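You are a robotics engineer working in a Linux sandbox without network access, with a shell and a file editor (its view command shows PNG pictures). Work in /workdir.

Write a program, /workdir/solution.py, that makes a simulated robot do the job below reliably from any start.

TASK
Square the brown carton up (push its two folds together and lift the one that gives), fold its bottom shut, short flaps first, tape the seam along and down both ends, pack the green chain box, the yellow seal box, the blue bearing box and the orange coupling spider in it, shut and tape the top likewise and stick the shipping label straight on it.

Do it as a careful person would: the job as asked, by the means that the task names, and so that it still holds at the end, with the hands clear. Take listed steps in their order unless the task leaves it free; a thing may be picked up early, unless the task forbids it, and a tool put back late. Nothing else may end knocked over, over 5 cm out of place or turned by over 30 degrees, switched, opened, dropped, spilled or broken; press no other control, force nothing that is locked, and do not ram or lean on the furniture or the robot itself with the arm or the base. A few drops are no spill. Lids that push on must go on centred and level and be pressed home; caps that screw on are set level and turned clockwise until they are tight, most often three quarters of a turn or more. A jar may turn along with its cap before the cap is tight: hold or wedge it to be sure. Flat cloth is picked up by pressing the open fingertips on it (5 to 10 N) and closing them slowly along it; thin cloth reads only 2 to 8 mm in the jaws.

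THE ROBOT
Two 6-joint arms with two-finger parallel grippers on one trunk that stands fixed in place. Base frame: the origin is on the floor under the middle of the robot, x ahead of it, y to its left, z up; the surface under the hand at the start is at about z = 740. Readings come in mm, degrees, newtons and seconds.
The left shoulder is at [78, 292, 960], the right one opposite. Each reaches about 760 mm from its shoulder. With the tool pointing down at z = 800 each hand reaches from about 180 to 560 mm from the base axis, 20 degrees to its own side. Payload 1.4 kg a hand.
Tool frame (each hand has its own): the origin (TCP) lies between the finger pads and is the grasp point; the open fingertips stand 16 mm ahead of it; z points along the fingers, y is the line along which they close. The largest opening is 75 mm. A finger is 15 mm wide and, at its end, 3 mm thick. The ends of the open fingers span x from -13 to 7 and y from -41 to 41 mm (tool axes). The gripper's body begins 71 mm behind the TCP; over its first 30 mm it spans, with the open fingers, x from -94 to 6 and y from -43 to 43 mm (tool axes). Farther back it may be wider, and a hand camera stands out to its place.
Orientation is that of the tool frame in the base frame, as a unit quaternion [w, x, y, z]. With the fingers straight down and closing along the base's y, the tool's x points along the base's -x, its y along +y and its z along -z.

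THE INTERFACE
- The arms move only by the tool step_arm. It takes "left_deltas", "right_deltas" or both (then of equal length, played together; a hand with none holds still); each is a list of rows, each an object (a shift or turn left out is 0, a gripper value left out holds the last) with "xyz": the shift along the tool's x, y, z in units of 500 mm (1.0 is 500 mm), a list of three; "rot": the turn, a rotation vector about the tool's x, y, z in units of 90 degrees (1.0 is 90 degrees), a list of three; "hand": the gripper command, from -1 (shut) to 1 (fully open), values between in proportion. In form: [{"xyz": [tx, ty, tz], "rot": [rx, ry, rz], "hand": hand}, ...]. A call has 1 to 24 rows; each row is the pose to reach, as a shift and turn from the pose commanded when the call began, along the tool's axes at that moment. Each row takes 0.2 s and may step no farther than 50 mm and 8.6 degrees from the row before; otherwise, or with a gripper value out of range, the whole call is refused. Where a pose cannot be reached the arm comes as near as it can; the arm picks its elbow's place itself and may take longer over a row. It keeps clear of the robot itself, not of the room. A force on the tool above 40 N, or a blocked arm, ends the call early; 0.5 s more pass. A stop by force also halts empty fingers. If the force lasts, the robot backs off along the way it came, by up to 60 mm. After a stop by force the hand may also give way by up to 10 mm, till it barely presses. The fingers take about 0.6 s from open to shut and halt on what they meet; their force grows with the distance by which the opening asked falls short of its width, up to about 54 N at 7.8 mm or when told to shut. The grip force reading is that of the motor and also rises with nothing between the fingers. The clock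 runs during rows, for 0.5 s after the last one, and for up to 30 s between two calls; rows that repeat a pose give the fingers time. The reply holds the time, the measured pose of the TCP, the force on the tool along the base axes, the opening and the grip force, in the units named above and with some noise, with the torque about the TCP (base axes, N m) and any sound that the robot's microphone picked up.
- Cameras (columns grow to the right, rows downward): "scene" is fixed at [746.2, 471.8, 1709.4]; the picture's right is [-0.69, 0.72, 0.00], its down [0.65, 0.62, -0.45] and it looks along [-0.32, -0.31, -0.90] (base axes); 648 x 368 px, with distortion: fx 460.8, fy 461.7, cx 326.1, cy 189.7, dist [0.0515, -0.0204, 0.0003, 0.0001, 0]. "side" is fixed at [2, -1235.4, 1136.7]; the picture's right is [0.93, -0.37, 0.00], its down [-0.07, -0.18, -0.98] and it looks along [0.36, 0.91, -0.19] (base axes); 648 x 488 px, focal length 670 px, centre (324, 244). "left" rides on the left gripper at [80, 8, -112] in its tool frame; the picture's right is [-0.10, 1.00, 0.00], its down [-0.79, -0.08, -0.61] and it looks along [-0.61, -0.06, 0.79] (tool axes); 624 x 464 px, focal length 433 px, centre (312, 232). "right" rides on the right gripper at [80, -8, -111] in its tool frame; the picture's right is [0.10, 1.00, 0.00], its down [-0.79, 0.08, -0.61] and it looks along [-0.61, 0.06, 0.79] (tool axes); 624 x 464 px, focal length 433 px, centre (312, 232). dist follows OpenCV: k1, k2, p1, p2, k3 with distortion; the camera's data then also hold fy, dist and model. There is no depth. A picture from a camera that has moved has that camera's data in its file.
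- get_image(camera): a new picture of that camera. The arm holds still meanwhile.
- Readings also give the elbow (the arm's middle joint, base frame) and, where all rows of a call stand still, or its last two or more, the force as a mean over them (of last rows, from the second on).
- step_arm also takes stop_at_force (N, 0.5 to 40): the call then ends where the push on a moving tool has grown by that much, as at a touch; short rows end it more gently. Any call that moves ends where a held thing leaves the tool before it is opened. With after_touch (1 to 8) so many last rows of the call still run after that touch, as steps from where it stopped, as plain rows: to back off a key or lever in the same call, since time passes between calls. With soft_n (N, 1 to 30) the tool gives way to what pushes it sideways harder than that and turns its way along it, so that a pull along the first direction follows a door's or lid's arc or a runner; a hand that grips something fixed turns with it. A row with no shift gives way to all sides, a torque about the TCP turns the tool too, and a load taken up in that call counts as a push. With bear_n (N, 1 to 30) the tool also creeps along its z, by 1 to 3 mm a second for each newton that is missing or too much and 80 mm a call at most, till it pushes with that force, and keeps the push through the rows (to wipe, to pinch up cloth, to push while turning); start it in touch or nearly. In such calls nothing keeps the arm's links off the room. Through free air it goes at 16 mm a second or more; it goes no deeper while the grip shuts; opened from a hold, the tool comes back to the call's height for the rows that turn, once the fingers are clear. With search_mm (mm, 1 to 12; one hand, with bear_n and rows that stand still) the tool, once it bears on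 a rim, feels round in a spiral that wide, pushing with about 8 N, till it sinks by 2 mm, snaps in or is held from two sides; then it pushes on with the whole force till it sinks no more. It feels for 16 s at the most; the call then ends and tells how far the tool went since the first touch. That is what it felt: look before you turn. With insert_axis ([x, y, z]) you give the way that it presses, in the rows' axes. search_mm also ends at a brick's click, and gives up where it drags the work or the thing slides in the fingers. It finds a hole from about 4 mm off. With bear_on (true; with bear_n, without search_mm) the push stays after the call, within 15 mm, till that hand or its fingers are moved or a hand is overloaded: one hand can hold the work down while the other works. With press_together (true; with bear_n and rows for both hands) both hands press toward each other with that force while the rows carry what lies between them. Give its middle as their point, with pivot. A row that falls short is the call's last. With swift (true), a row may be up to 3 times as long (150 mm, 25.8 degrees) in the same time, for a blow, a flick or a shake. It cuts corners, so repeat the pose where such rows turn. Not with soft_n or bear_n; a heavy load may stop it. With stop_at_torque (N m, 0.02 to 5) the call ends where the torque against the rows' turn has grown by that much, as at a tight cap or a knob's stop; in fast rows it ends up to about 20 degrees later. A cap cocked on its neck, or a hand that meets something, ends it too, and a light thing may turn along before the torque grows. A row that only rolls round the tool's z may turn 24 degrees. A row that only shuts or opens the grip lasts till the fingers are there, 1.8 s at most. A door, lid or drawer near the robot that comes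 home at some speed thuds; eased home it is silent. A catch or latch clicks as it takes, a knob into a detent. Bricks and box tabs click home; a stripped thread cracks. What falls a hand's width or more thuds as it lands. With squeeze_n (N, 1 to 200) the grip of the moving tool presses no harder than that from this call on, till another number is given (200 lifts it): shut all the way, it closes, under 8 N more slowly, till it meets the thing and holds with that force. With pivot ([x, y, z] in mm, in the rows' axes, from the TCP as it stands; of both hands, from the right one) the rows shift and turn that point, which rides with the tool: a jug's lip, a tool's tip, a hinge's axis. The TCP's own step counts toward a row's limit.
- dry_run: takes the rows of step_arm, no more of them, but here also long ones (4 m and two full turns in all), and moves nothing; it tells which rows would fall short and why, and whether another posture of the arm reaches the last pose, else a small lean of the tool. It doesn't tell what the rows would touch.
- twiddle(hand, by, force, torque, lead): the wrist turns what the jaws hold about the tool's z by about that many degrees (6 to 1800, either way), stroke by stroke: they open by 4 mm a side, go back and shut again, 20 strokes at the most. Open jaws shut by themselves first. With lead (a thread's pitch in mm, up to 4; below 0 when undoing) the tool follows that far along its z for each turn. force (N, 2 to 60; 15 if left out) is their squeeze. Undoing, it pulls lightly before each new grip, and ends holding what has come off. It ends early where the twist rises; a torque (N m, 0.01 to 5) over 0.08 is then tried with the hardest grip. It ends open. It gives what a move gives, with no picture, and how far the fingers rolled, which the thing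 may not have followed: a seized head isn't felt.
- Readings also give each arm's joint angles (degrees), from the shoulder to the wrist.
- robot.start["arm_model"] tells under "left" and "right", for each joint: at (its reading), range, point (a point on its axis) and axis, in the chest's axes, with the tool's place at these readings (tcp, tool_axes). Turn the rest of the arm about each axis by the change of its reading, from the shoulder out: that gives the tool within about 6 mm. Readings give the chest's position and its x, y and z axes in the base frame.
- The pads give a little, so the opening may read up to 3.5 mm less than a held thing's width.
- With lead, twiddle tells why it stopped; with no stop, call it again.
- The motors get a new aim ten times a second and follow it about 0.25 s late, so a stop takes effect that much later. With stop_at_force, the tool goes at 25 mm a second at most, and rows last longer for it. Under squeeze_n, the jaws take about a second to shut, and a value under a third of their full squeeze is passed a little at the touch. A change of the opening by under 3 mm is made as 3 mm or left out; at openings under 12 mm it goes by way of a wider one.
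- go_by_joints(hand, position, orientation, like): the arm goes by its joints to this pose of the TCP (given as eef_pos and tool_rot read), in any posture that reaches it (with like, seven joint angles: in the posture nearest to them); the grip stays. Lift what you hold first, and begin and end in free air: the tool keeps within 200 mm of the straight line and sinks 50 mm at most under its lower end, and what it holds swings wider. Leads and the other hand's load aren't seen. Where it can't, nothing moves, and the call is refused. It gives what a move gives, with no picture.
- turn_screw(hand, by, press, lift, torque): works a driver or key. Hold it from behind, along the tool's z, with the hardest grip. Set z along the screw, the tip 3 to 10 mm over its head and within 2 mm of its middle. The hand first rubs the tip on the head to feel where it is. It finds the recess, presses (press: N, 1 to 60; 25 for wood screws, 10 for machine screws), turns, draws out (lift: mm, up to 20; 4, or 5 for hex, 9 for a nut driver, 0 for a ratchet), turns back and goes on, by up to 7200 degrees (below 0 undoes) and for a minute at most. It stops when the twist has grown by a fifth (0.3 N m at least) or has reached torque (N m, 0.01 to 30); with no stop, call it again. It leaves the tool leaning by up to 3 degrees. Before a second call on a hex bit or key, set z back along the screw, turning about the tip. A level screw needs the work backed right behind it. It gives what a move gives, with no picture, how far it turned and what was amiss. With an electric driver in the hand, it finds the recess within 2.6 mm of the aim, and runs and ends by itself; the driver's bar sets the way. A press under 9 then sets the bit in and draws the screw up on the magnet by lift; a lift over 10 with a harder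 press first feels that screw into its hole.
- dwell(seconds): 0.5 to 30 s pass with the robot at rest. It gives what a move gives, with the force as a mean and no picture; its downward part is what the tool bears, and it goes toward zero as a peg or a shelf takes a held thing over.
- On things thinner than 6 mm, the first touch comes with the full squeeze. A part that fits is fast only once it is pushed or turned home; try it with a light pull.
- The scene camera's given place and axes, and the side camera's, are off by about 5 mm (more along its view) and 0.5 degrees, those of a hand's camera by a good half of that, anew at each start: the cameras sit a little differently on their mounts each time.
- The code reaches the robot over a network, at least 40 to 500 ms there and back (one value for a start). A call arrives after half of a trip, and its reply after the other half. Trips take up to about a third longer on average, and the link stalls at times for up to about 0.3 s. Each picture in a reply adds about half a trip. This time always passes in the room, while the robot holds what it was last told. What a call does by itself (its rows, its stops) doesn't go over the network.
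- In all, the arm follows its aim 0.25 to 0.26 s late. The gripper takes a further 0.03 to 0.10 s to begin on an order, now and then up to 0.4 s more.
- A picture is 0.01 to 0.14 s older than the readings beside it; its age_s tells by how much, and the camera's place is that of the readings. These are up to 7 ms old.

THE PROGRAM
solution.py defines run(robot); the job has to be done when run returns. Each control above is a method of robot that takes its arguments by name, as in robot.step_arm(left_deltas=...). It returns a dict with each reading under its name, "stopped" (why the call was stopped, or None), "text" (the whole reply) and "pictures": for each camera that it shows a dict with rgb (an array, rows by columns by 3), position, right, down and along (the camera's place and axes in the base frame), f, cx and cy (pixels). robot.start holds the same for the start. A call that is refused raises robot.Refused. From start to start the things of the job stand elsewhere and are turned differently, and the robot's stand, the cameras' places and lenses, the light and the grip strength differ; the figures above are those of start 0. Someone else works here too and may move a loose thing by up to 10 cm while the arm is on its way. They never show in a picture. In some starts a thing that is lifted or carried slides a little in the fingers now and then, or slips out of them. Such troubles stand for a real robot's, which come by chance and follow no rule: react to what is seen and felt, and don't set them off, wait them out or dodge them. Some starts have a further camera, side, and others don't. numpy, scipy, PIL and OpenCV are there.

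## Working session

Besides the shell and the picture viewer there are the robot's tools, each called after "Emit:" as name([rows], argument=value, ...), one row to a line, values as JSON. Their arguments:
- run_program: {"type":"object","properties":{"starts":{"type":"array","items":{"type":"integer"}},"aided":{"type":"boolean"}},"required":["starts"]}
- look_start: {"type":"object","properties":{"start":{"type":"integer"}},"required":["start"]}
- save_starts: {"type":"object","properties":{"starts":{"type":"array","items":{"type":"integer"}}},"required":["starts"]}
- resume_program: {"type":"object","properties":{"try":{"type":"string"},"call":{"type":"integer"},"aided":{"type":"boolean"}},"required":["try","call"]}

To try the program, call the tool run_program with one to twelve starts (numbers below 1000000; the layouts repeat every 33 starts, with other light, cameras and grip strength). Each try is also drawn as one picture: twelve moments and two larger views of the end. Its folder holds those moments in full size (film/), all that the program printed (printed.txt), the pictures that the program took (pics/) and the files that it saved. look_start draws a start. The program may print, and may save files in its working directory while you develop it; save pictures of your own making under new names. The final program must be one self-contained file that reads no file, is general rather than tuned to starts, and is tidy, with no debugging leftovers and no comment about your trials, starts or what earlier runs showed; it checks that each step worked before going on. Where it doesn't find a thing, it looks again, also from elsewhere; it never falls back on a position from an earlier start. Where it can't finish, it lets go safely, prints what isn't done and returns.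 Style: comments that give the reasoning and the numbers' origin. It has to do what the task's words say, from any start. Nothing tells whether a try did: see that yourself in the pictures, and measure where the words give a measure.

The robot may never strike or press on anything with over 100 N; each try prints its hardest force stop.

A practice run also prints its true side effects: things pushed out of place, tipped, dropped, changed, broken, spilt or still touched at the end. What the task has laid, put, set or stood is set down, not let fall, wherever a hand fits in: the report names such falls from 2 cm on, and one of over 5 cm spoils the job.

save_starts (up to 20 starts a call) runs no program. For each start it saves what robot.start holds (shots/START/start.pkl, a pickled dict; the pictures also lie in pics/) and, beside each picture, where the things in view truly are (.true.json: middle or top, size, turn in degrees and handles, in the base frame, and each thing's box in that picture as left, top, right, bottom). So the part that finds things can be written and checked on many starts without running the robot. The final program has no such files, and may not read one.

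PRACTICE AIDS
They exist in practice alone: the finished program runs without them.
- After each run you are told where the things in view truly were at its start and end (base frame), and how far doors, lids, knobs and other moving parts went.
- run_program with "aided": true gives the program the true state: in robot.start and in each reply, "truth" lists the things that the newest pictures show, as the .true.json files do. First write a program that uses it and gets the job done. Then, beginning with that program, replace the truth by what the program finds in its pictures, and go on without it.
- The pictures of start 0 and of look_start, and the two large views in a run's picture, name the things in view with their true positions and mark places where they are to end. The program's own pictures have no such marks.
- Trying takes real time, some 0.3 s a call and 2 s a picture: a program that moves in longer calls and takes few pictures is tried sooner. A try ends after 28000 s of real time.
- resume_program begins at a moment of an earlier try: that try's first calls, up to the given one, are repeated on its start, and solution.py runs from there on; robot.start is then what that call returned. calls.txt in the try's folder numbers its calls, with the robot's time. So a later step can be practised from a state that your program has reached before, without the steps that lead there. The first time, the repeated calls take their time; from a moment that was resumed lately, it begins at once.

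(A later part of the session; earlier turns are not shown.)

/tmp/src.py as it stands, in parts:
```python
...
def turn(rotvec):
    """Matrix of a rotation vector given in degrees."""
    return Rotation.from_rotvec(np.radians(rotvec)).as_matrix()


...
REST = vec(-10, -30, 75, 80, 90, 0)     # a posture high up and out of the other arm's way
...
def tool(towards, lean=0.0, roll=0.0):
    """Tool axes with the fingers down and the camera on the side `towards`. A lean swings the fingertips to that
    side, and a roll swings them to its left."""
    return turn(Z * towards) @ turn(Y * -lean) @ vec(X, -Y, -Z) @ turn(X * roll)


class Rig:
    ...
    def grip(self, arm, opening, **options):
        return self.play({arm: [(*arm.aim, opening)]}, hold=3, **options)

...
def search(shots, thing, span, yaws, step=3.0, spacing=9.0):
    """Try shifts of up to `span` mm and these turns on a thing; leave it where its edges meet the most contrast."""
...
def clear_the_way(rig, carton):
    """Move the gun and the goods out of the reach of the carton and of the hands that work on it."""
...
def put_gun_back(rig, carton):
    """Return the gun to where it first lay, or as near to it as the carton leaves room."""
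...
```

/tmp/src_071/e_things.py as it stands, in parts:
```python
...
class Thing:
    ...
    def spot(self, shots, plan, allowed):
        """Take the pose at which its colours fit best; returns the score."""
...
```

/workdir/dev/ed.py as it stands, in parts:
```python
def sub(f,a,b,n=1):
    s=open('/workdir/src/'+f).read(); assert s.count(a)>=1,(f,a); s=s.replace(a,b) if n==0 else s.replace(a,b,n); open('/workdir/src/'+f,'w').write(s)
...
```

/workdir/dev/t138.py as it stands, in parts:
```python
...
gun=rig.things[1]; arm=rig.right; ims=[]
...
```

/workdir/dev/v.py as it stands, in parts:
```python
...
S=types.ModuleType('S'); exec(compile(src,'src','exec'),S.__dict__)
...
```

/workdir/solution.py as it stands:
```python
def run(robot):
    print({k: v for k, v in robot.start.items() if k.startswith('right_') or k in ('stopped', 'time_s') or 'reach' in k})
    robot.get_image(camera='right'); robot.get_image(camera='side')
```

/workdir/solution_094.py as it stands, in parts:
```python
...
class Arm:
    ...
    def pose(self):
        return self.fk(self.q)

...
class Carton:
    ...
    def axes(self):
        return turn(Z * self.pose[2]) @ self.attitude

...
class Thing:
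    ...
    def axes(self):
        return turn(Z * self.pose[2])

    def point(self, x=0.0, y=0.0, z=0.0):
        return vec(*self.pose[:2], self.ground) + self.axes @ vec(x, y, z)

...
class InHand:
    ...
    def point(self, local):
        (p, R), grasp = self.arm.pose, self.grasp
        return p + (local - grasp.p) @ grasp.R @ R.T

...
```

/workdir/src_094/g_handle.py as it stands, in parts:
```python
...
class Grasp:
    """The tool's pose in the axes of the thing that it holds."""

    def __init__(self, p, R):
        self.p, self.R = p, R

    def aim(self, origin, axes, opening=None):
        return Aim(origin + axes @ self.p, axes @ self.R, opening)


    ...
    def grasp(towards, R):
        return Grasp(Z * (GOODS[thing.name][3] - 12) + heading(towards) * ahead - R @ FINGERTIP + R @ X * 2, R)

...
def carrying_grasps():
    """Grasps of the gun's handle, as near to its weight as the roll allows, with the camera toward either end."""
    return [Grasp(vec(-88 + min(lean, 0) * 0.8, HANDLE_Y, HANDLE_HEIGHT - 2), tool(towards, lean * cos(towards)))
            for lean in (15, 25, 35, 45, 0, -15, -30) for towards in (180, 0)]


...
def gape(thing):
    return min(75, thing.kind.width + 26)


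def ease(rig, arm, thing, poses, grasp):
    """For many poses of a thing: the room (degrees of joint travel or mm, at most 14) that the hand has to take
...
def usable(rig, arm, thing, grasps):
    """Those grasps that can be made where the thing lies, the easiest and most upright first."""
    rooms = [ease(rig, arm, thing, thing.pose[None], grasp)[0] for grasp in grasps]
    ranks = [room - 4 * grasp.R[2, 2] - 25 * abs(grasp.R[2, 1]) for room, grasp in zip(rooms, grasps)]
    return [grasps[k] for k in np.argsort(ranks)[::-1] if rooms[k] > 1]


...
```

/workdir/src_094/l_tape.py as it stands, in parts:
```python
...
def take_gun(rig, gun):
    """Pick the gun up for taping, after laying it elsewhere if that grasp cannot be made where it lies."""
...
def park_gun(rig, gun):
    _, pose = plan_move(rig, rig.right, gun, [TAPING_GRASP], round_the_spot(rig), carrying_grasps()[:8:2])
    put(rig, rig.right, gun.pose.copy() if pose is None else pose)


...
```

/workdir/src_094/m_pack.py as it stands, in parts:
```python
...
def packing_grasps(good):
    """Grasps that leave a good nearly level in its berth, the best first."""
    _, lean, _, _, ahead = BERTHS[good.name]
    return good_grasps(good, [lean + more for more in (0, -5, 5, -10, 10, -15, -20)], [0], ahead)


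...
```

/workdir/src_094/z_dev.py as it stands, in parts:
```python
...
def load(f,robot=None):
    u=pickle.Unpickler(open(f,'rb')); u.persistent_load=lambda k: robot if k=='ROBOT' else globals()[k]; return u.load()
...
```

```bash
cd /workdir; cp solution_094.py solution.py; ls runs/095_start138/pics runs/096_start138/pics; python3 - <<'EOF'
import cv2,numpy as np,glob
ims=[]
for r in ('095','096'):
    a=cv2.imread(sorted(glob.glob(f'/workdir/runs/{r}_start138/pics/*_right.png'))[-1])
    b=cv2.imread(sorted(glob.glob(f'/workdir/runs/{r}_start138/pics/*_side.png'))[-1])
    import json
    j=json.load(open(sorted(glob.glob(f'/workdir/runs/{r}_start138/pics/*_side.json'))[-1]))
    v=np.array([470,-343,780.])-j['position']; u=j['cx']+j['f']*v@j['right']/(v@j['along']); w=j['cy']+j['f']*v@j['down']/(v@j['along'])
    b=cv2.resize(cv2.getRectSubPix(b,(156,116),(u,w)),(624,464),interpolation=cv2.INTER_CUBIC)
    ims.append(np.hstack([a,b]))
cv2.imwrite('/tmp/m.png',np.vstack(ims))
EOF
cd dev; cat >> t138.py <<'EOF'
for q in ([-7.0,46.6,82.3,49.2,88.3,-.7],[-6.9,49.1,83.2,47.4,87.8,-1.]):
    arm.reading=np.array(q); gun.pose[:]=542,-324.3,-4.4; print((arm.pose[0]-gun.point())@gun.axes,(arm.tip-gun.point())@gun.axes,np.round(100*gun.axes.T@arm.pose[1][:,2]),g.p)
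EOF
OMP_NUM_THREADS=1 python3 t138.py | tail -2;  cd ..; python3 - <<'EOF'
import cv2,numpy as np,glob,json
ims=[]
for r in ('095','096'):
    a=cv2.imread(sorted(glob.glob(f'/workdir/runs/{r}_start138/pics/*_right.png'))[-1])
    b=cv2.imread(sorted(glob.glob(f'/workdir/runs/{r}_start138/pics/*_side.png'))[-1])
    j=json.load(open(sorted(glob.glob(f'/workdir/runs/{r}_start138/pics/*_side.json'))[-1]))
    v=np.array([470,-343,780.])-j['position']; u=j['cx']+j['f']*v@j['right']/(v@j['along']); w=j['cy']+j['f']*v@j['down']/(v@j['along'])
    b=cv2.resize(cv2.getRectSubPix(b,(156,116),(u,w)),(624,464),interpolation=cv2.INTER_CUBIC)
    ims.append(np.hstack([a,b]))
cv2.imwrite('/tmp/m.png',np.vstack(ims))
EOF
```

```text
runs/095_start138/pics:
103_right.json
103_right.png
104_side.json
104_side.png

runs/096_start138/pics:
105_right.json
105_right.png
106_side.json
106_side.png
[-87.9 -28.9  51.6] [-88.9 -28.9  35.6] [   0.   -0. -100.] [-88. -26.  26.]
[-93.7 -26.9  30.9] [-95.  -26.8  14.9] [  -2.    1. -100.] [-88. -26.  26.]
```

View /tmp/m.png

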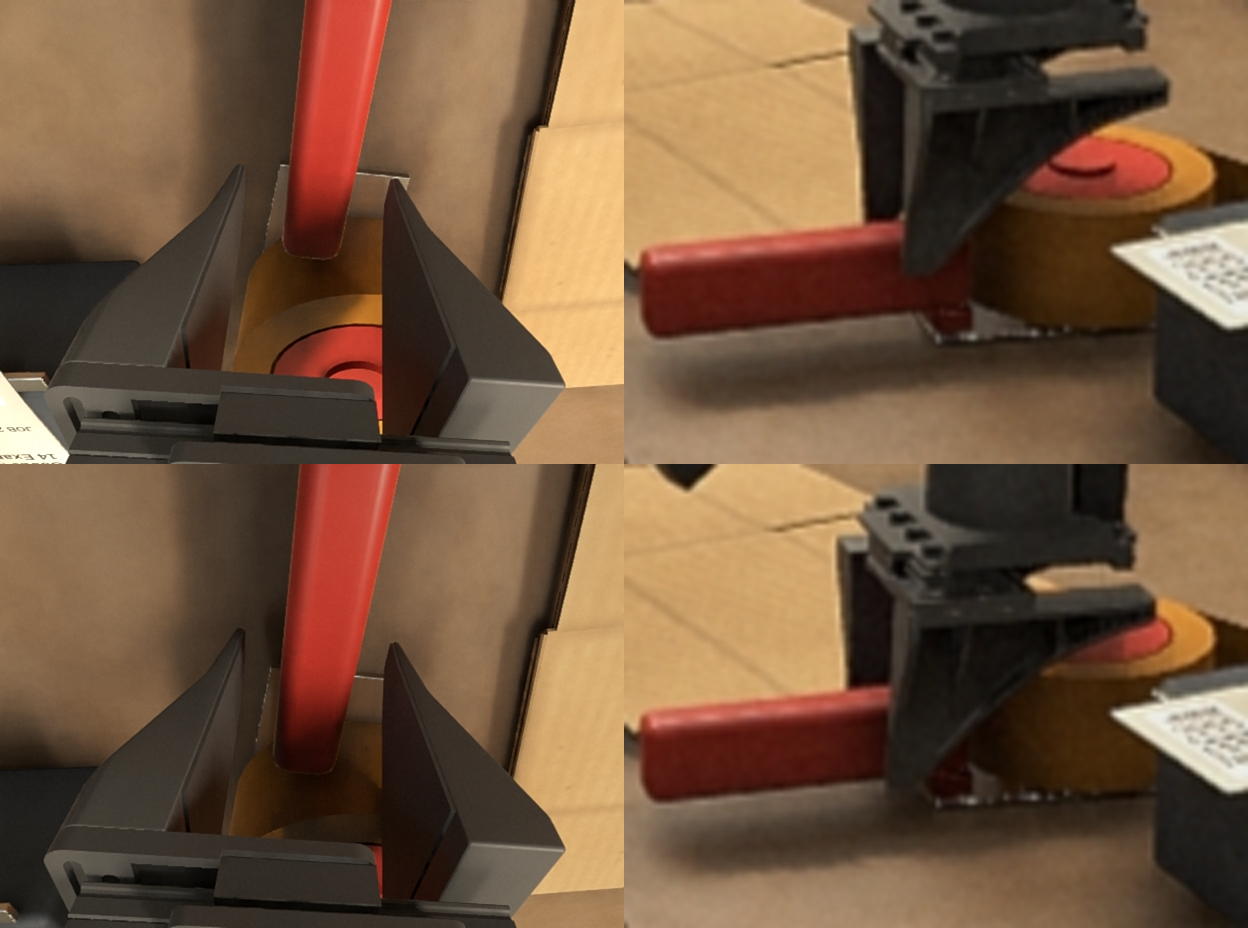

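```bash
cd /workdir; grep -n "usable(\|pick(\|carrying_grasps\|TAPING_GRASP\|set_aside(" src/*.py; cat dev/tclear.py; grep -n "def clear_the_way" -B22 -A32 src/h_carton.py; grep -n "def bring_gun" -B3 -A40 src/l_tape.py; cat src/m_pack.py
```

```text
src/g_handle.py:24:def carrying_grasps():
src/g_handle.py:31:TAPING_GRASP = Grasp(vec(-85, HANDLE_Y, HANDLE_HEIGHT - 2), tool(0, 15))
src/g_handle.py:52:def usable(rig, arm, thing, grasps):
src/g_handle.py:125:def pick(rig, arm, thing, grasp):
src/g_handle.py:199:def set_aside(rig, arm, thing, grasps, keep_off, *wishes):
src/g_handle.py:203:            fit_ones = usable(rig, arm, thing, grasps)
src/g_handle.py:211:            if pick(rig, arm, thing, grasp):
src/h_carton.py:171:        set_aside(rig, rig.right, gun, carrying_grasps(), keep_off, [TAPING_GRASP], carrying_grasps()[:8])
src/h_carton.py:175:            set_aside(rig, rig.left, good, good_grasps(good), keep_off, good_grasps(good, [15], [0]),
src/l_tape.py:71:            if not usable(rig, rig.right, gun, [TAPING_GRASP]):
src/l_tape.py:72:                set_aside(rig, rig.right, gun, carrying_grasps(), round_the_spot(rig), [TAPING_GRASP])
src/l_tape.py:73:            if pick(rig, rig.right, gun, TAPING_GRASP):
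src/l_tape.py:74:                return InHand(rig.right, TAPING_GRASP)
src/l_tape.py:82:    _, pose = plan_move(rig, rig.right, gun, [TAPING_GRASP], round_the_spot(rig), carrying_grasps()[:8:2])
src/m_pack.py:96:                set_aside(rig, arm, good, good_grasps(good), keep_off, packing_grasps(good)[:6], packing_grasps(good))
src/m_pack.py:97:            elif pick(rig, arm, good, grasps[0]):
src/o_job.py:9:    grasps = carrying_grasps()
src/o_job.py:18:        both = usable(rig, arm, gun, grasps)
src/o_job.py:20:            set_aside(rig, arm, gun, carrying_grasps(), [], grasps)
src/o_job.py:21:        elif pick(rig, arm, gun, both[0]):
# planning only: clear_the_way and the pack's grasps on the k0 states of earlier runs
from v import *
globals().update({k:v for k,v in S.__dict__.items() if k not in globals()})
from multiprocessing import Pool
D={}
for f in sorted(glob.glob('/workdir/runs/0[67]*/k0.pkl')): D[int(f.split('start')[1].split('/')[0])%33]=f.split('runs/')[1][:-4]
def job(k):
    rig=load(D[k]); L=[]
    if getattr(rig,'carton',None) is None: rig.gun,rig.feeder,*_,rig.carton=rig.things
    rig.fixtures=[PLATE,MAST]+rig.fixtures[-2:]+[side_wall(rig.bench.left)]
    for a in rig.arms: a.reading=REST.copy()
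    rig.go=rig.settle=rig.move=lambda *a,**k:True
    S.find=lambda *a:L.append('f')
    def pick(rig,arm,t,g): arm.cur=t; return True
    def put(rig,arm,pose): arm.cur.pose[:]=pose; L.append(arm.cur.name[:3]+str(np.int32(pose[:2])))
    S.pick,S.put,S.stow=pick,put,lambda *a:L.append('+')
    try:
        S.clear_the_way(rig,rig.carton); L.append('|')
        c=load('076_start39/k10').carton; c.pose[:]=*rig.bench.spot[:2],packing_heading(rig); vars(rig.carton).update(vars(c))
        for g in [t for t in rig.things if t.name in GOODS]: S.carry_in(rig,rig.carton,g); rig.things.remove(g)
    except Trouble as e: L.append('TROUBLE '+str(e))
    print(k,int(rig.bench.front),int(rig.bench.left),*L,flush=True)
with Pool(2) as p: p.map(job,[int(a) for a in sys.argv[1:]] or sorted(D),1)
136-        skim(rig, part(ways, 2))
137-    # A hand that is borne up has come down on the carton instead of beside it.
138-    beside = rig.move(stretch(ways, 2, 4), 6, hold=1) and max(arm.force[2] for arm in ways) < 14
139-    # Where the bench is higher than reckoned, the fingertips catch on it: the slide then ends and is begun anew.
140-    if beside and rig.move(stretch(ways, 4, -2), 14, hold=1, stop_at_force=20):
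141-        rig.move(stretch(ways, -2), 12)
142-        carton.pose = goal
143-    else:
144-        rig.relax(*ways)
145-        rig.shift({arm: 70 * Z + unit((arm.tip - carton.middle) * (1, 1, 0)) * 20 for arm in ways}, 10)
146-    watch(rig, carton)
147-
148-
149-def flat_goals(rig, carton):
150-    """Where the flat carton goes, step by step: it is turned by 45 degrees at a time, and only where its corners
151-    (219 mm from its middle) miss the card (420 mm behind the bench's edge)."""
152-    spot, yaw = rig.bench.spot, -90 + wrap(carton.pose[2] + 90)
153-    x, y = np.clip(420, rig.bench.front + 80, rig.bench.front + 188), spot[1] + 40
154-    turns = [vec(x, y, yaw), vec(x, y, (yaw - 90) / 2)] if abs(yaw + 90) > 40 else []
155-    return turns + [vec(spot[0], y, -90)]
156-
157-
158:def clear_the_way(rig, carton):
159-    """Move the gun and the goods out of the reach of the carton and of the hands that work on it."""
160-    spot = rig.bench.spot
161-    # Where the hands work, and where the standing carton will bar the left arm's way.
162-    keep_off = [Box(spot + (-20, 40, 0), (175, 305, 100)), Box(spot + (280, 45, 0), (150, 125, 100))]
163-    poses = [carton.pose] + flat_goals(rig, carton)
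164-    # The flat carton's half sizes, 180 by 125, with room for the fingers where they will hold it.
165-    swept = (245, 145, 100) if len(poses) == 2 else (205, 190, 100)
166-    for a, b in zip(poses, poses[1:]):
167-        for pose in np.linspace(a, a + (b - a) * (1, 1, 0) + (0, 0, wrap(b[2] - a[2])), 4):
168-            keep_off.append(Box((*pose[:2], TABLE), swept, turn(Z * pose[2])))
169-    gun, goods = rig.gun, [thing for thing in rig.things if thing.name in GOODS]
170-    if in_the_way(gun, keep_off):
171-        set_aside(rig, rig.right, gun, carrying_grasps(), keep_off, [TAPING_GRASP], carrying_grasps()[:8])
172-    rig.go(rig.right, REST, 75)
173-    for good in sorted(goods, key=lambda good: norm(good.point() - rig.left.base)):
174-        if in_the_way(good, keep_off):
175-            set_aside(rig, rig.left, good, good_grasps(good), keep_off, good_grasps(good, [15], [0]),
176-                      good_grasps(good, [-30, -15, 0], [0]))
177-
178-
179-def slide_flat(rig, carton):
180-    """Bring the flat carton to the work spot, its folds to the sides and its bottom flaps toward the robot."""
181-    watch(rig, carton)
182-    for _ in range(6):
183-        goals = flat_goals(rig, carton)
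184-        goal = goals[0] if len(goals) == 1 or norm(goals[0][:2] - carton.pose[:2]) > 30 else goals[1]
185-        spin = wrap(goal[2] - carton.pose[2])
186-        if len(goals) == 1 and norm(goal[:2] - carton.pose[:2]) < 18 and abs(spin) < 6:
187-            return
188-        spin = np.clip(spin, -50, 50)
189-        across = 90 + wrap(carton.pose[2] + spin / 2, 90) - spin / 2
190-        slide(rig, carton, vec(*goal[:2], carton.pose[2] + spin), across, across - 90 * np.sign(across + spin / 2 - 90))
227-        self.let_go(hold)
228-
229-
230:def bring_gun(rig, carton):
231-    """Carry the gun to where its stroke begins. If it has slid in the fingers by then, lay it down and take it anew."""
232-    for _ in range(4):
233-        stroke = Stroke(rig, carton, take_gun(rig, rig.gun))
234-        rig.go(rig.right, stroke.aim(-Stroke.END - 40, 50, 12))
235-        if stroke.held.sits_well(rig):
236-            return stroke
237-        print('Trying again: the tape gun slid in the fingers.')
238-        park_gun(rig, rig.gun)
239-    raise Trouble('the tape gun does not stay in the fingers')
240-
241-
242-def shows_tape(rig, arm, carton, points, out):
243-    """Whether the strip covers these points of the face that looks `out`. It is redder and yellower than the card
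244-    beside it by 0.7 to 1.6, but gloss can hide that from one side."""
245-    across, shots = heading(carton.lengthwise(SEAM) + 90), []
246-    while len(points) and len(shots) < 4:
247-        # The strip is 48 mm wide, and the seam's own crack shows through its middle.
248-        places = points[:, None] + across * vec(-16, -12, -8, 8, 12, 16, -50, -42, -34, 34, 42, 50)[:, None]
249-        shot = look(rig, arm, np.vstack([*places[:, [6, 11]], carton.middle + Z * 50]), (260, 400),
250-                    50 if out is Z else 15, facing=out, unlike=shots)
251-        fit([shot], carton, [(shot.wobble, 3 * WOBBLE)], (10, 6, 4))
252-        pixels = project(shot.camera, places.reshape(-1, 3))[0].reshape(len(points), -1, 2)
253-        warmth = shot.sample(shot.tones, pixels)[..., 1:].sum(-1)
254-        taped = (np.median(warmth[:, :6], 1) - np.median(warmth[:, 6:], 1) > 0.3) & lookup(shot.clear, pixels).all(1)
255-        points, shots = points[~taped], shots + [shot]
256-    return not len(points)
257-
258-
259-def bare_stretches(rig, carton):
260-    """Those of the seam and the end walls under it that lack tape."""
261-    along, top = heading(carton.lengthwise(SEAM)), carton.middle + Z * (HINGE[LONG] + BOARD)
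262-    stretches = {'seam': (rig.left, Z, top + np.linspace(-96, 96, 25)[:, None] * along)}
263-    for name, arm, out in (('near end', rig.left, along), ('far end', rig.right, -along)):
264-        stretches[name] = arm, out, top + out * (LONG / 2 + BOARD) - np.linspace(12, 36, 5)[:, None] * Z
265-    return [name for name, (arm, out, points) in stretches.items() if not shows_tape(rig, arm, carton, points, out)]
266-
267-
268-def tape_seam(rig, carton):
269-    """Tape the upper seam and look at the strip; if a stretch is bare, lay another over it."""
270-    longs = upper_flaps(carton, 1, 0) > 0


# -------------------------------------------------------------------------------------------------------------- packing

# The hand, 190 mm long and 125 wide, fits into the carton only at its middle, and its wrist motor clears the flaps
# only while the fingers are rolled away from the robot. So the first good is pushed aside, and the others are
# stacked beside it, out of the short flaps' sweep. Each berth is the height of what the good lies on, the hand's
# lean and roll, the fingertips' place along the carton, and how far from its middle the good is held.
BERTHS = dict(zip(GOODS, ((0, 12, 12, 21, 0), (0, 15, 14, 27, 20), (30, 6, 14, 11, 9), (50, 0, 14, 1, 0))))
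FLOOR, RIM = TABLE + 2 * BOARD + 1, TABLE + BOARD + 2 * HINGE[LONG] + FLAP


def packing_heading(rig):
    """The carton's heading for packing: nearly square to the left arm, so that its wrist motor points across."""
    return bearing(rig.bench.spot - rig.left.base) + 81


def in_carton(rig, carton, ahead, outward, z, lean, roll, opening=None):
    """An aim for the fingertips, from the open carton's middle: along it, and away from the left arm."""
    towards = carton.lengthwise(packing_heading(rig))
    tip = vec(*carton.pose[:2], z) + heading(towards) * ahead + heading(towards - 90) * outward
    return at_tip(tip, tool(towards, lean, -roll), opening)


def packing_grasps(good):
    """Grasps that leave a good nearly level in its berth, the best first."""
    _, lean, _, _, ahead = BERTHS[good.name]
    return good_grasps(good, [lean + more for more in (0, -5, 5, -10, 10, -15, -20)], [0], ahead)


def look_in(rig, carton, wanted=None):
    """Measure the open carton from above. Returns for each good that shows in it how far outward it reaches.
    For a good that is `wanted` it looks up to three times, as a wall or gloss can hide it."""
    towards, shots, found = carton.lengthwise(packing_heading(rig)), [], {}
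    while not shots or wanted and wanted.name not in found and len(shots) < 3:
        shot = look(rig, rig.left, patch(carton.middle + Z * 80, (LONG / 2, SHORT / 2), towards, 3), (230, 320),
                    66 if shots else 77, unlike=shots)
        shots.append(shot)
        share, seen = match([shot], carton, 24, 9, 0, upper_flaps(carton, 1.5, 1.5))
        if share > 0.5:
            vars(carton).update(vars(seen))
        else:
            watch(rig, carton, flaps=upper_flaps(carton, 3, 3))
            rig.go(rig.right, REST)
        plan = Plan(carton.pose[:2] - 130, carton.pose[:2] + 130, 3.0)
        ahead, inward = np.moveaxis((plan.xy - carton.pose[:2]) @ turn(Z * towards)[:2, :2], -1, 0)
        inside = rectangle(LONG - 10, SHORT - 10)(ahead, inward)
        for name, (colour, _, _, height) in GOODS.items():
            good = Thing(name, FLOOR + BERTHS[name][0])
            cells = plan.share([shot], good.ground + height, COLOURS[colour]) * inside > 0
            # 40 cells are a quarter of the smallest good. One whose colour is washed out is known by its outline.
            if cells.sum() > 40:
                found[name] = np.percentile(-inward[cells], 95)
            elif wanted and wanted.name == name and good.locate([shot], plan, np.hypot(ahead, inward) < 60):
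                found[name] = SHORT / 4
    return found


def stow(rig, carton, good):
    """Lower the held good into its berth. Rolled with the hand, it comes down on its edge."""
    arm, (base, lean, roll, ahead, _) = rig.left, BERTHS[good.name]
    _, _, width, height = GOODS[good.name]
    rest = FLOOR + base + (height - 12) * cos(roll) + width / 2 * sin(roll)
    above, clear, low, at = (in_carton(rig, carton, ahead, 70 * sin(roll), z, lean, roll)
                             for z in (RIM + 50, rest + 40, rest + 15, rest - 2))
    rig.go(arm, above)
    rig.settle({arm: above}, 2.0, 2)
    rig.move({arm: low}, 12)
    rig.settle({arm: low}, 2.0, 2)
    rig.move({arm: at}, 4, hold=1)
    rig.release(arm)
    rig.grip(arm, good.kind.width + 10, squeeze_n=200)
    rig.move({arm: [Aim(at.p - at.R[:, 2] * 16, at.R), clear, above]}, 12)


def push_aside(rig, carton, good):
    """Push the first good against the near wall with the shut fingertips."""
    arm, (_, lean, _, ahead, _) = rig.left, BERTHS[good.name]
    way = [in_carton(rig, carton, ahead, outward, z, lean, roll, 0) for outward, z, roll in (
        (30, RIM + 30, 20), (35, FLOOR + 60, 22), (57, FLOOR + 36, 26), (57, FLOOR + 14, 26), (18, FLOOR + 14, 15),
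        (-21, FLOOR + 14, 4), (-8, FLOOR + 20, 6), (10, FLOOR + 60, 12), (15, RIM + 30, 14))]
    rig.go(arm, way[0])
    rig.move({arm: way[1:3]}, 12)
    rig.settle({arm: way[2]}, 2.0, 2)
    rig.move({arm: way[3:6]}, 7, hold=2)
    rig.move({arm: way[6:]}, 12)


def carry_in(rig, carton, good):
    """Bring a good into the carton, by way of another place if it cannot be gripped as its berth needs."""
    arm, keep_off = rig.left, [Box(carton.middle, (190, 190, 100))]
    for _ in range(8):
        grasps = [grasp for grasp in packing_grasps(good) if ease(rig, arm, good, good.pose[None], grasp)[0] > 6]
        try:
            if not grasps:
                set_aside(rig, arm, good, good_grasps(good), keep_off, packing_grasps(good)[:6], packing_grasps(good))
            elif pick(rig, arm, good, grasps[0]):
                return stow(rig, carton, good)
        except Slipped as trouble:
            print(f'Trying again: {trouble}.')
            rig.shift({arm: Z * max(40, RIM + 40 - arm.tip[2])}, 12)
            if norm(good.pose[:2] - carton.pose[:2]) < 110 and good.name in look_in(rig, carton, good):
                return None
            find(rig, arm, good)
    raise Trouble(f'the {good.name} could not be packed')


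def pack(rig, carton):
    """Pack the goods in the task's order, looking into the carton after each."""
    turn_to(rig, carton, packing_heading(rig))
    rig.go(rig.right, REST)
    look_in(rig, carton)
    for good in [thing for thing in rig.things if thing.name in GOODS]:
        carry_in(rig, carton, good)
        rig.things.remove(good)
        found = look_in(rig, carton, good)
        if good.name not in found:
            rig.doubts.append(f'the {good.name} in the carton')
        for _ in range(3):
            if good.name == next(iter(BERTHS)) and found.get(good.name, 0) > -12:
                push_aside(rig, carton, good)
                found = {good.name: -50, **look_in(rig, carton)}
```

```bash
cd /workdir/dev; sed -n 64,90p ../src/l_tape.py; cat > tgrasp.py <<'EOF'
# planning only: which grasps of the gun are chosen (clear, take for taping, put back) on stored states
from v import *
globals().update({k:v for k,v in S.__dict__.items() if k not in globals()})
from multiprocessing import Pool
D={}
for f in sorted(glob.glob('/workdir/runs/0[6-9]*/k0.pkl')): D[int(f.split('start')[1].split('/')[0])%33]=f.split('runs/')[1][:-4]
def nm(g):
    t=180 if g.R[0,0]<0 else 0; return '%s%+d'%('B' if t else 'F',round(np.degrees(np.arcsin(g.R[0,2]))))
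def job(k):
    rig=load(D[k]); L=[]
    if getattr(rig,'carton',None) is None: rig.gun,rig.feeder,*_,rig.carton=rig.things
    for a in rig.arms: a.reading=REST.copy()
    rig.go=rig.settle=rig.move=lambda *a,**k:True
    S.find=lambda *a:None
    def pick(rig,arm,t,g):
        arm.cur=t; t.home=t.pose.copy() if t.home is None else t.home
        if t is rig.gun: L.append(nm(g))
        return True
    def put(rig,arm,pose): arm.cur.pose[:]=pose
    S.pick,S.put,S.InHand=pick,put,lambda *a:None
    try:
        S.clear_the_way(rig,rig.carton); L.append('|')
        vars(rig.carton).update(vars(load('092_start126/k8').carton)); rig.carton.pose[:2]=rig.bench.spot[:2]
        for _ in (0,1): S.take_gun(rig,rig.gun); S.park_gun(rig,rig.gun); L.append('|')
        vars(rig.carton).update(vars(load('092_start126/k18').carton)); rig.carton.pose[:2]=rig.bench.spot[:2]
        S.put_gun_back(rig,rig.carton); L.append(np.int32(rig.gun.pose-rig.gun.home))
    except Trouble as e: L.append('TROUBLE '+str(e))
    return ' '.join(map(str,[k,*L]))
with Pool(2) as p: print('\n'.join(p.map(job,[int(a) for a in sys.argv[1:]] or sorted(D),1)))
EOF
time OMP_NUM_THREADS=1 python3 tgrasp.py | tee /tmp/old.txt
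```

```text
    return [Box(rig.bench.spot, (170, 190, 100))]


def take_gun(rig, gun):
    """Pick the gun up for taping, after laying it elsewhere if that grasp cannot be made where it lies."""
    for _ in range(5):
        try:
            if not usable(rig, rig.right, gun, [TAPING_GRASP]):
                set_aside(rig, rig.right, gun, carrying_grasps(), round_the_spot(rig), [TAPING_GRASP])
            if pick(rig, rig.right, gun, TAPING_GRASP):
                return InHand(rig.right, TAPING_GRASP)
        except Slipped as trouble:
            print(f'Trying again: {trouble}.')
            recover(rig, rig.right, gun)
    raise Trouble('the tape gun could not be picked up')


def park_gun(rig, gun):
    _, pose = plan_move(rig, rig.right, gun, [TAPING_GRASP], round_the_spot(rig), carrying_grasps()[:8:2])
    put(rig, rig.right, gun.pose.copy() if pose is None else pose)


class Stroke:
    """The gun's way over the carton. Places are those of the roller's axis: `u` along the seam from its middle,
    `z` above the carton's top. The gun leans toward where it goes; `push` acts that way and `press` downward."""

    END = LONG / 2 + BOARD + ROLLER_RADIUS
0 B+0 | F+15 | F+15 | B+0 [0 0 0]
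1 B+25 | F+15 | F+15 | B+25 [0 0 0]
2 B+0 | F+15 | F+15 | B+0 [0 0 0]
3 B+0 | F+15 | F+15 | B+0 [0 0 0]
4 B+0 | F+15 | F+15 | B+0 [0 0 0]
5 B+0 | F+15 | F+15 | B+0 [0 0 0]
6 B+0 | F+15 | F+15 | B+0 [0 0 0]
7 B+0 | F+15 | F+15 | B+0 [0 0 0]
8 B+0 | F+15 | F+15 | B+0 [0 0 0]
9 B+0 | F+15 | F+15 | B+0 [0 0 0]
10 B+0 | F+15 | F+15 | B+0 [0 0 0]
11 B+0 | F+15 | F+15 | B+0 [0 0 0]
12 B+35 | F+15 | F+15 | B+25 [0 0 0]
13 B+15 | F+15 | F+15 | B+15 [0 0 0]
14 B+0 | F+15 | F+15 | B+0 [0 0 0]
15 B+0 | F+15 | F+15 | B+0 [0 0 0]
16 B+45 | F+15 | F+15 | B+15 [0 0 0]
17 B+35 | F+15 | F+15 | B+25 [0 0 0]
18 B+35 | F+15 | F+15 | B+25 [0 0 0]
19 B+0 | F+15 | F+15 | B+0 [0 0 0]
20 B+0 | F+15 | F+15 | B+0 [0 0 0]
21 B+0 | F+15 | F+15 | B+0 [0 0 0]
22 | B+0 F+15 | F+15 | B+0 [0 0 0]
23 B+0 | F+15 | F+15 | B+0 [0 0 0]
24 B+0 | F+15 | F+15 | B+0 [0 0 0]
25 B+0 | F+15 | F+15 | B+0 [0 0 0]
26 B+0 | F+15 | F+15 | B+0 [0 0 0]
27 B+0 | F+15 | F+15 | B+0 [0 0 0]
28 B+0 | F+15 | F+15 | B+0 [0 0 0]
29 B+0 | F+15 | F+15 | B+0 [0 0 0]
30 B+0 | F+15 | F+15 | B+0 [0 0 0]
31 B+35 | F+15 | F+15 | B+35 [0 0 0]
32 B+15 | F+15 | F+15 | B+15 [0 0 0]
real	0m51.664s
user	1m30.636s
sys	0m7.013s
```

```bash
cd /workdir; grep -h "pick .* tape g" runs/0{76,83,88,92}_*/log.txt | awk '{print $5}' | sort | uniq -c; grep "pick .* tape g False" runs/0{76,83,88,92}_*/log.txt; python3 - <<'EOF'
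import glob,re,numpy as np
for f in sorted(glob.glob('/workdir/runs/0[789]*/trace.txt')):
    if f.split('/')[-2][:3] not in('076','083','088','092'): continue
    L=[l for l in open(f)]; out=[]
    def R(l):
        m=re.search(r'R\[(.*?)\] F\[(.*?)\] g(\d+)',l); return np.array(m[1].split(),int),np.array(m[2].split(),int),int(m[3])
    for i,l in enumerate(L):
        w=l.split()[2]
        if w.endswith('pick/grip') and R(L[i-1])[2]==49 and R(L[i-1])[0][2]<800 and 'take_gun/pick' not in w:
            a,b=R(L[i-2]),R(L[i-1]); d=b[0]-a[0]; out.append('(%d,%d F%d)'%(d[0],d[2]+26,b[1][2]))
    print(f.split('/')[-2][9:],*out,end=' ; ')
EOF
```

```text
      2 False
    187 True
runs/076_start65/log.txt:   pick 68 tape g False g49
runs/092_start126/log.txt:   pick 66 tape g False g49
33 (-5,3 F5) (-1,3 F10) ; 34 (1,0 F1) ; 39 (-3,2 F5) ; 52 (-5,3 F7) (2,3 F4) ; 55 (-5,2 F5) (-1,4 F4) ; 56 (-5,3 F6) (-1,0 F1) ; 58 (-5,3 F5) (2,3 F4) ; 59 (-4,2 F5) (3,1 F5) ; 61 (-7,4 F6) (-6,3 F7) ; 63 (-4,3 F5) (-2,2 F6) ; 64 (1,-1 F1) (2,5 F1) ; 65 (-8,3 F7) (-1,1 F1) (0,1 F1) ; 68 (-2,2 F4) (-1,3 F4) ; 70 ; 73 (-3,2 F3) (1,-1 F2) ; 75 (0,1 F2) (-3,1 F4) ; 77 (-2,2 F3) (-1,1 F3) ; 79 (1,0 F1) (0,1 F1) ; 80 (-3,2 F4) (-1,2 F4) ; 81 (-2,1 F6) (2,1 F5) ; 82 (0,-2 F1) (1,1 F0) ; 83 (0,0 F2) (1,4 F1) ; 86 (-4,2 F6) ; 96 (-3,3 F5) (5,2 F5) ; 204 (-3,3 F4) (-1,1 F4) ; 206 (-7,1 F7) (2,4 F5) ; 209 (-5,3 F5) (4,1 F4) ; 213 (-1,1 F2) (0,2 F6) ; 220 (-6,1 F7) (4,2 F8) ; 222 (-4,2 F3) (-2,2 F4) (-1,2 F6) ; 233 (-2,2 F2) (-1,0 F2) ; 242 (-4,6 F4) (0,3 F7) ; 246 (-3,0 F5) (-3,2 F5) ; 258 (-1,-1 F2) (-3,2 F3) ; 266 (-1,5 F4) (-1,2 F4) ; 70 (-3,5 F6) (0,2 F4) ; 119 (-4,3 F6) (5,1 F6) ; 122 (0,1 F3) (-1,0 F3) ; 124 (-4,1 F5) (0,2 F7) ; 125 (-4,2 F7) (4,1 F4) ; 126 (-8,4 F8) (-5,4 F6) (-5,2 F6) ; 127 (-3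,3 F4) (-1,1 F7) ; 128 (-1,2 F3) (0,1 F4) ; 129 (-4,3 F8) (3,1 F5) ; 130 (-1,-1 F2) (-1,0 F1) ; 131 (1,0 F0) (1,1 F1) ; 132 (-4,2 F5) (-5,4 F10) ; 
```

```bash
cd /workdir/dev; cat > /tmp/e.py <<'EOF'
import sys; sys.path.insert(0,'/workdir/dev')
from ed import *
sub('g_handle.py','''    """The tool's pose in the axes of the thing that it holds."""

    def __init__(self, p, R):
        self.p, self.R = p, R
''','''    """The tool's pose in the axes of the thing that it holds, and how often the hand has failed to take it so."""

    def __init__(self, p, R):
        self.p, self.R, self.misses = p, R, 0
''')
sub('g_handle.py','''    """Grasps of the gun's handle, as near to its weight as the roll allows, with the camera toward either end."""
    return [Grasp(vec(-88 + min(lean, 0) * 0.8, HANDLE_Y, HANDLE_HEIGHT - 2), tool(towards, lean * cos(towards)))
            for lean in (15, 25, 35, 45, 0, -15, -30) for towards in (180, 0)]
''','''    """Grasps of the gun's handle, with the camera toward either end. Each is as near to the gun's weight as the roll
    allows: less near where the hand leans over the roll, or stands upright with its fingers' slanted backs to it."""
    places = [(-88, towards, lean) for lean in (15, 25, 35, 45) for towards in (180, 0)]
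    places += [(-94, 180, 0), (-88, 0, 0), (-100, 0, -15), (-112, 0, -30)]
    return [Grasp(vec(x, HANDLE_Y, HANDLE_HEIGHT - 2), tool(towards, lean * cos(towards)))
            for x, towards, lean in places]
''')
sub('g_handle.py','''def usable(rig, arm, thing, grasps):''','''def least_missed(grasps):
    """After every second miss with one grasp, the others get their turn."""
    fewest = min((grasp.misses // 2 for grasp in grasps), default=0)
    return [grasp for grasp in grasps if grasp.misses // 2 == fewest]


def usable(rig, arm, thing, grasps):''')
sub('g_handle.py','''    return [grasps[k] for k in np.argsort(ranks)[::-1] if rooms[k] > 1]''','''    return least_missed([grasps[k] for k in np.argsort(ranks)[::-1] if rooms[k] > 1])''')
sub('g_handle.py','''            return True
    rig.grip(arm, gape(thing), squeeze_n=200)
''','''            return True
    grasp.misses += 1
    rig.grip(arm, gape(thing), squeeze_n=200)
''')
sub('m_pack.py','''    arm, keep_off = rig.left, [Box(carton.middle, (190, 190, 100))]
    for _ in range(8):
        grasps = [grasp for grasp in packing_grasps(good) if ease(rig, arm, good, good.pose[None], grasp)[0] > 6]
''','''    arm, keep_off, wanted = rig.left, [Box(carton.middle, (190, 190, 100))], packing_grasps(good)
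    for _ in range(8):
        grasps = least_missed([grasp for grasp in wanted if ease(rig, arm, good, good.pose[None], grasp)[0] > 6])
''')
sub('m_pack.py','''keep_off, packing_grasps(good)[:6], packing_grasps(good))''','''keep_off, wanted[:6], wanted)''')
EOF
python3 /tmp/e.py; OMP_NUM_THREADS=1 python3 tgrasp.py > /tmp/new.txt; diff /tmp/old.txt /tmp/new.txt; cd ..; cat dev/fin.py dev/fin2.py; python3 dev/fin.py 094; grep -n -i "stop" runs/094_start135/calls.txt | head
```

```text
# fin.py 090 : the end views of a batch, enlarged round the carton
import sys,glob,cv2,numpy as np
ims=[]
for d in sorted(glob.glob(f'/workdir/runs/{sys.argv[1]}_*')):
    im=cv2.imread(sorted(glob.glob(d+'/film/*.png'))[-1]); im=cv2.resize(im,(480,im.shape[0]*480//im.shape[1]),interpolation=cv2.INTER_AREA)
    cv2.putText(im,d[-3:],(5,25),0,.8,(0,255,255),2); ims.append(im)
while len(ims)%3: ims.append(0*ims[0])
cv2.imwrite('/tmp/m.png',np.vstack([np.hstack(ims[i:i+3]) for i in range(0,len(ims),3)]))
# fin2.py dirs... : final-build tries; the tape checks (bottom, top) and the label, cropped to the carton
import sys,glob,cv2,json,numpy as np,os
rows=[]
for d in sys.argv[1:]:
    F=[f for f in sorted(glob.glob(f'{d}/pics/*.png'),key=lambda f:int(os.path.basename(f).split('_')[0])) if not os.path.basename(f).startswith('000')]
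    N=[int(os.path.basename(f).split('_')[0]) for f in F]; H=[f.split('_')[-1][0] for f in F]
    G=[i for i in range(3,len(F)-4) if N[i]-N[i-1]>=33 and H[i-2:i+2]==list('lllr') and H[i+2]=='l' and N[i+2]-N[i+1]<6 and N[i-1]-N[i-2]<5]
    ends=[]
    for g in G:
        j=g+2
        while not(H[j]=='r' and (H[j+1]=='l' or N[j+1]-N[j]>4)): j+=1
        ends.append(j)
    print(d,[N[j] for j in ends])
    mid=(N[ends[0]]+N[ends[-1]])/2
    use=[(max(j for j in ends if N[j]<mid),165),(ends[-1],105)]
    L=[]
    for j,h in use:
        k=j
        while H[k]=='r': k-=1
        L+=[(k-1,h),(k,h),(j,h)]
    L.append((max(i for i in range(len(F)) if H[i]=='l'),105)); row=[]
    for i,h in L:
        c=json.load(open(F[i][:-4]+'.json')); im=cv2.imread(F[i])
        P=np.array([[430+118*np.cos(a),18+100*np.sin(a),740+z] for a in np.arange(12)*np.pi/6 for z in(h-80,h)])-c['position']
        px=np.c_[P@c['right'],P@c['down']]/(P@c['along'])[:,None]*c['f']+[c['cx'],c['cy']]
        lo=np.clip(px.min(0)-25,0,400).astype(int); hi=(px.max(0)+25).astype(int); im=im[lo[1]:hi[1],lo[0]:hi[0]]
        f=min(210/im.shape[1],180/im.shape[0]); im=cv2.resize(im,None,fx=f,fy=f,interpolation=cv2.INTER_AREA)
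        t=np.zeros((182,212,3),np.uint8); t[:im.shape[0],:im.shape[1]]=im; row.append(t)
    cv2.putText(row[0],d[-3:],(3,18),0,.6,(255,0,0),2); rows.append(np.hstack(row))
for k in range(0,len(rows),6): cv2.imwrite(f'/tmp/m{k//6}.png',np.vstack(rows[k:k+6]))
```

View /tmp/m.png

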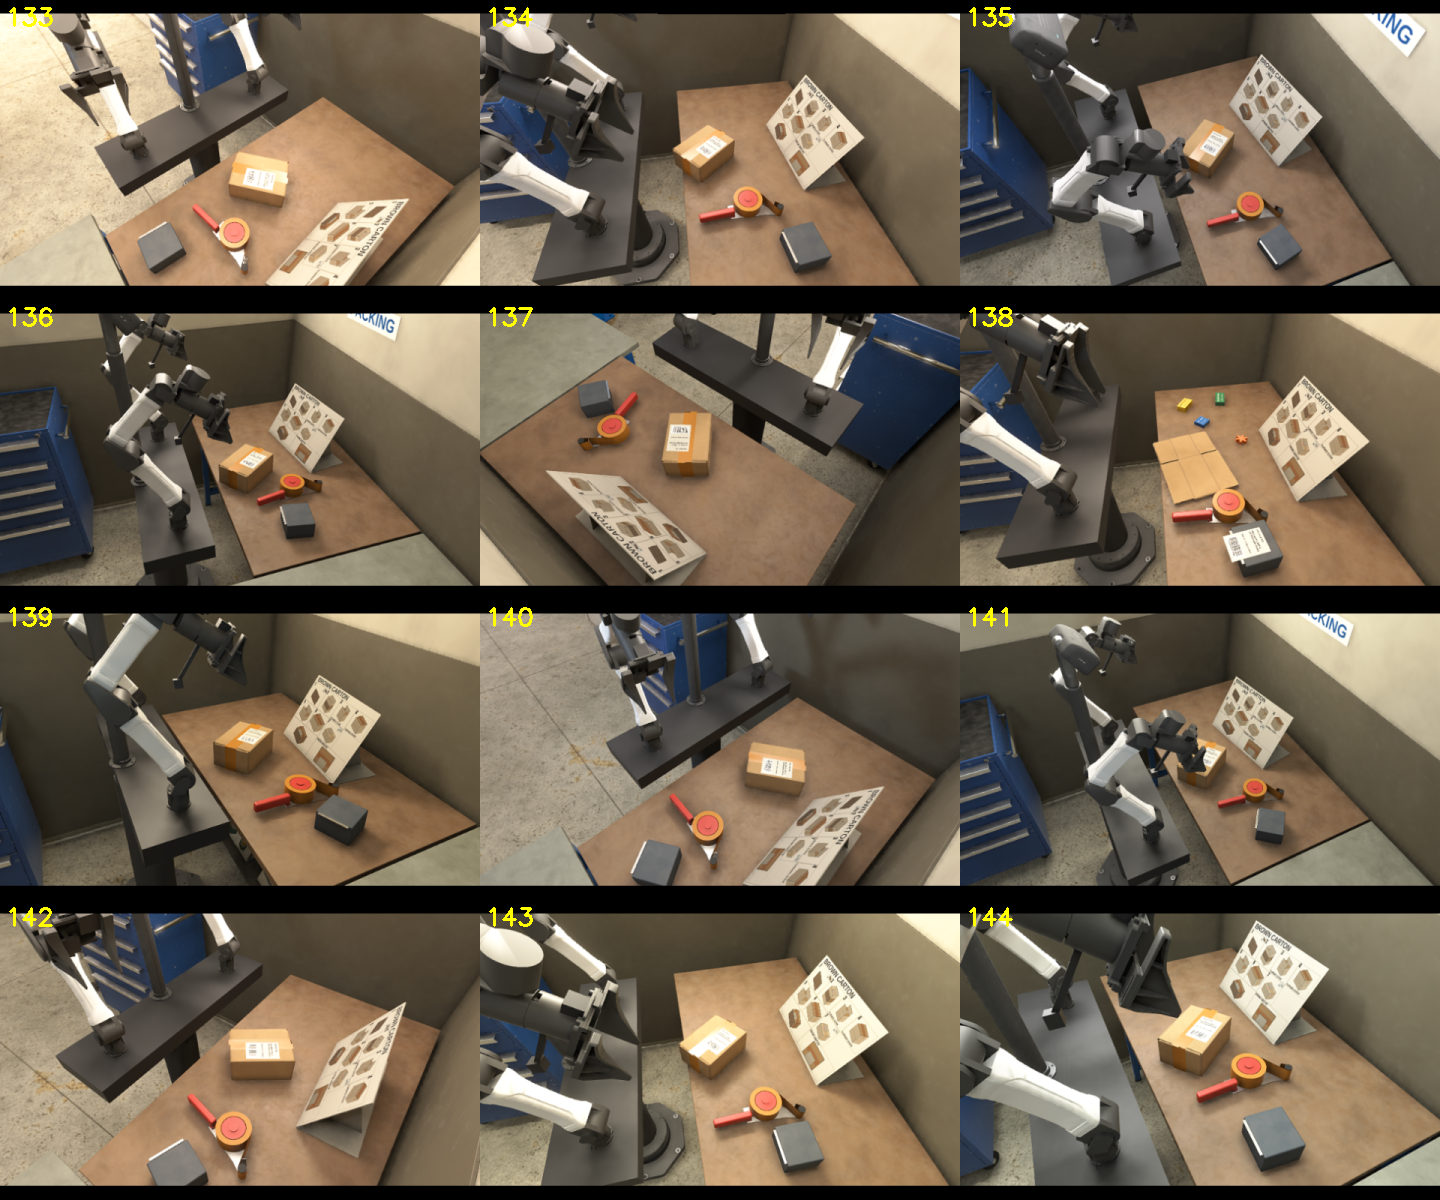

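```bash
cd /workdir; python3 dev/fin2.py $(ls -d runs/094_* | grep -v 138); cd dev; OMP_NUM_THREADS=1 python3 - <<'EOF'
from v import *
for d in sorted(glob.glob('/workdir/runs/092_*')):
    f=sorted(glob.glob(d+'/k1[89].pkl'))[-1]
    u=pickle.Unpickler(open(f,'rb')); u.persistent_load=lambda k: None if k=='ROBOT' else getattr(S,k); T=u.load()[2]
    l=T['shipping label']; c=T['brown carton']; a=c['yaw']
    v=np.array(l['centre'])-c['centre']; print(d[-3:],np.round(v@S.turn(S.Z*a)),end='; ')
EOF
awk '{print $4}' ../runs/094_start135/calls.txt | sort | uniq -c; grep -n go_by ../runs/094_start135/calls.txt
```

```text
runs/094_start133 [455, 542, 860]
runs/094_start134 [362, 700]
runs/094_start135 [378, 688]
runs/094_start136 [341, 633]
runs/094_start137 [357, 651]
runs/094_start139 [385, 680]
runs/094_start140 [466, 751]
runs/094_start141 [392, 700]
runs/094_start142 [395, 698]
runs/094_start143 [377, 680]
runs/094_start144 [489, 790]
119 [  12. -104.   53.]; 122 [   9. -103.   53.]; 124 [  13. -105.   53.]; 125 [   6. -107.   53.]; 126 [  13. -105.   53.]; 127 [  12. -105.   53.]; 128 [  13. -105.   53.]; 129 [  14. -107.   53.]; 130 [  10. -104.   53.]; 131 [   9. -104.   53.]; 132 [   5. -108.   53.];       1 dwell
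    114 get_image
      4 go_by_joints
    622 step_arm
73:73 165.4 s go_by_joints
75:75 170.5 s go_by_joints
192:192 414.2 s go_by_joints
195:195 418.9 s go_by_joints
```

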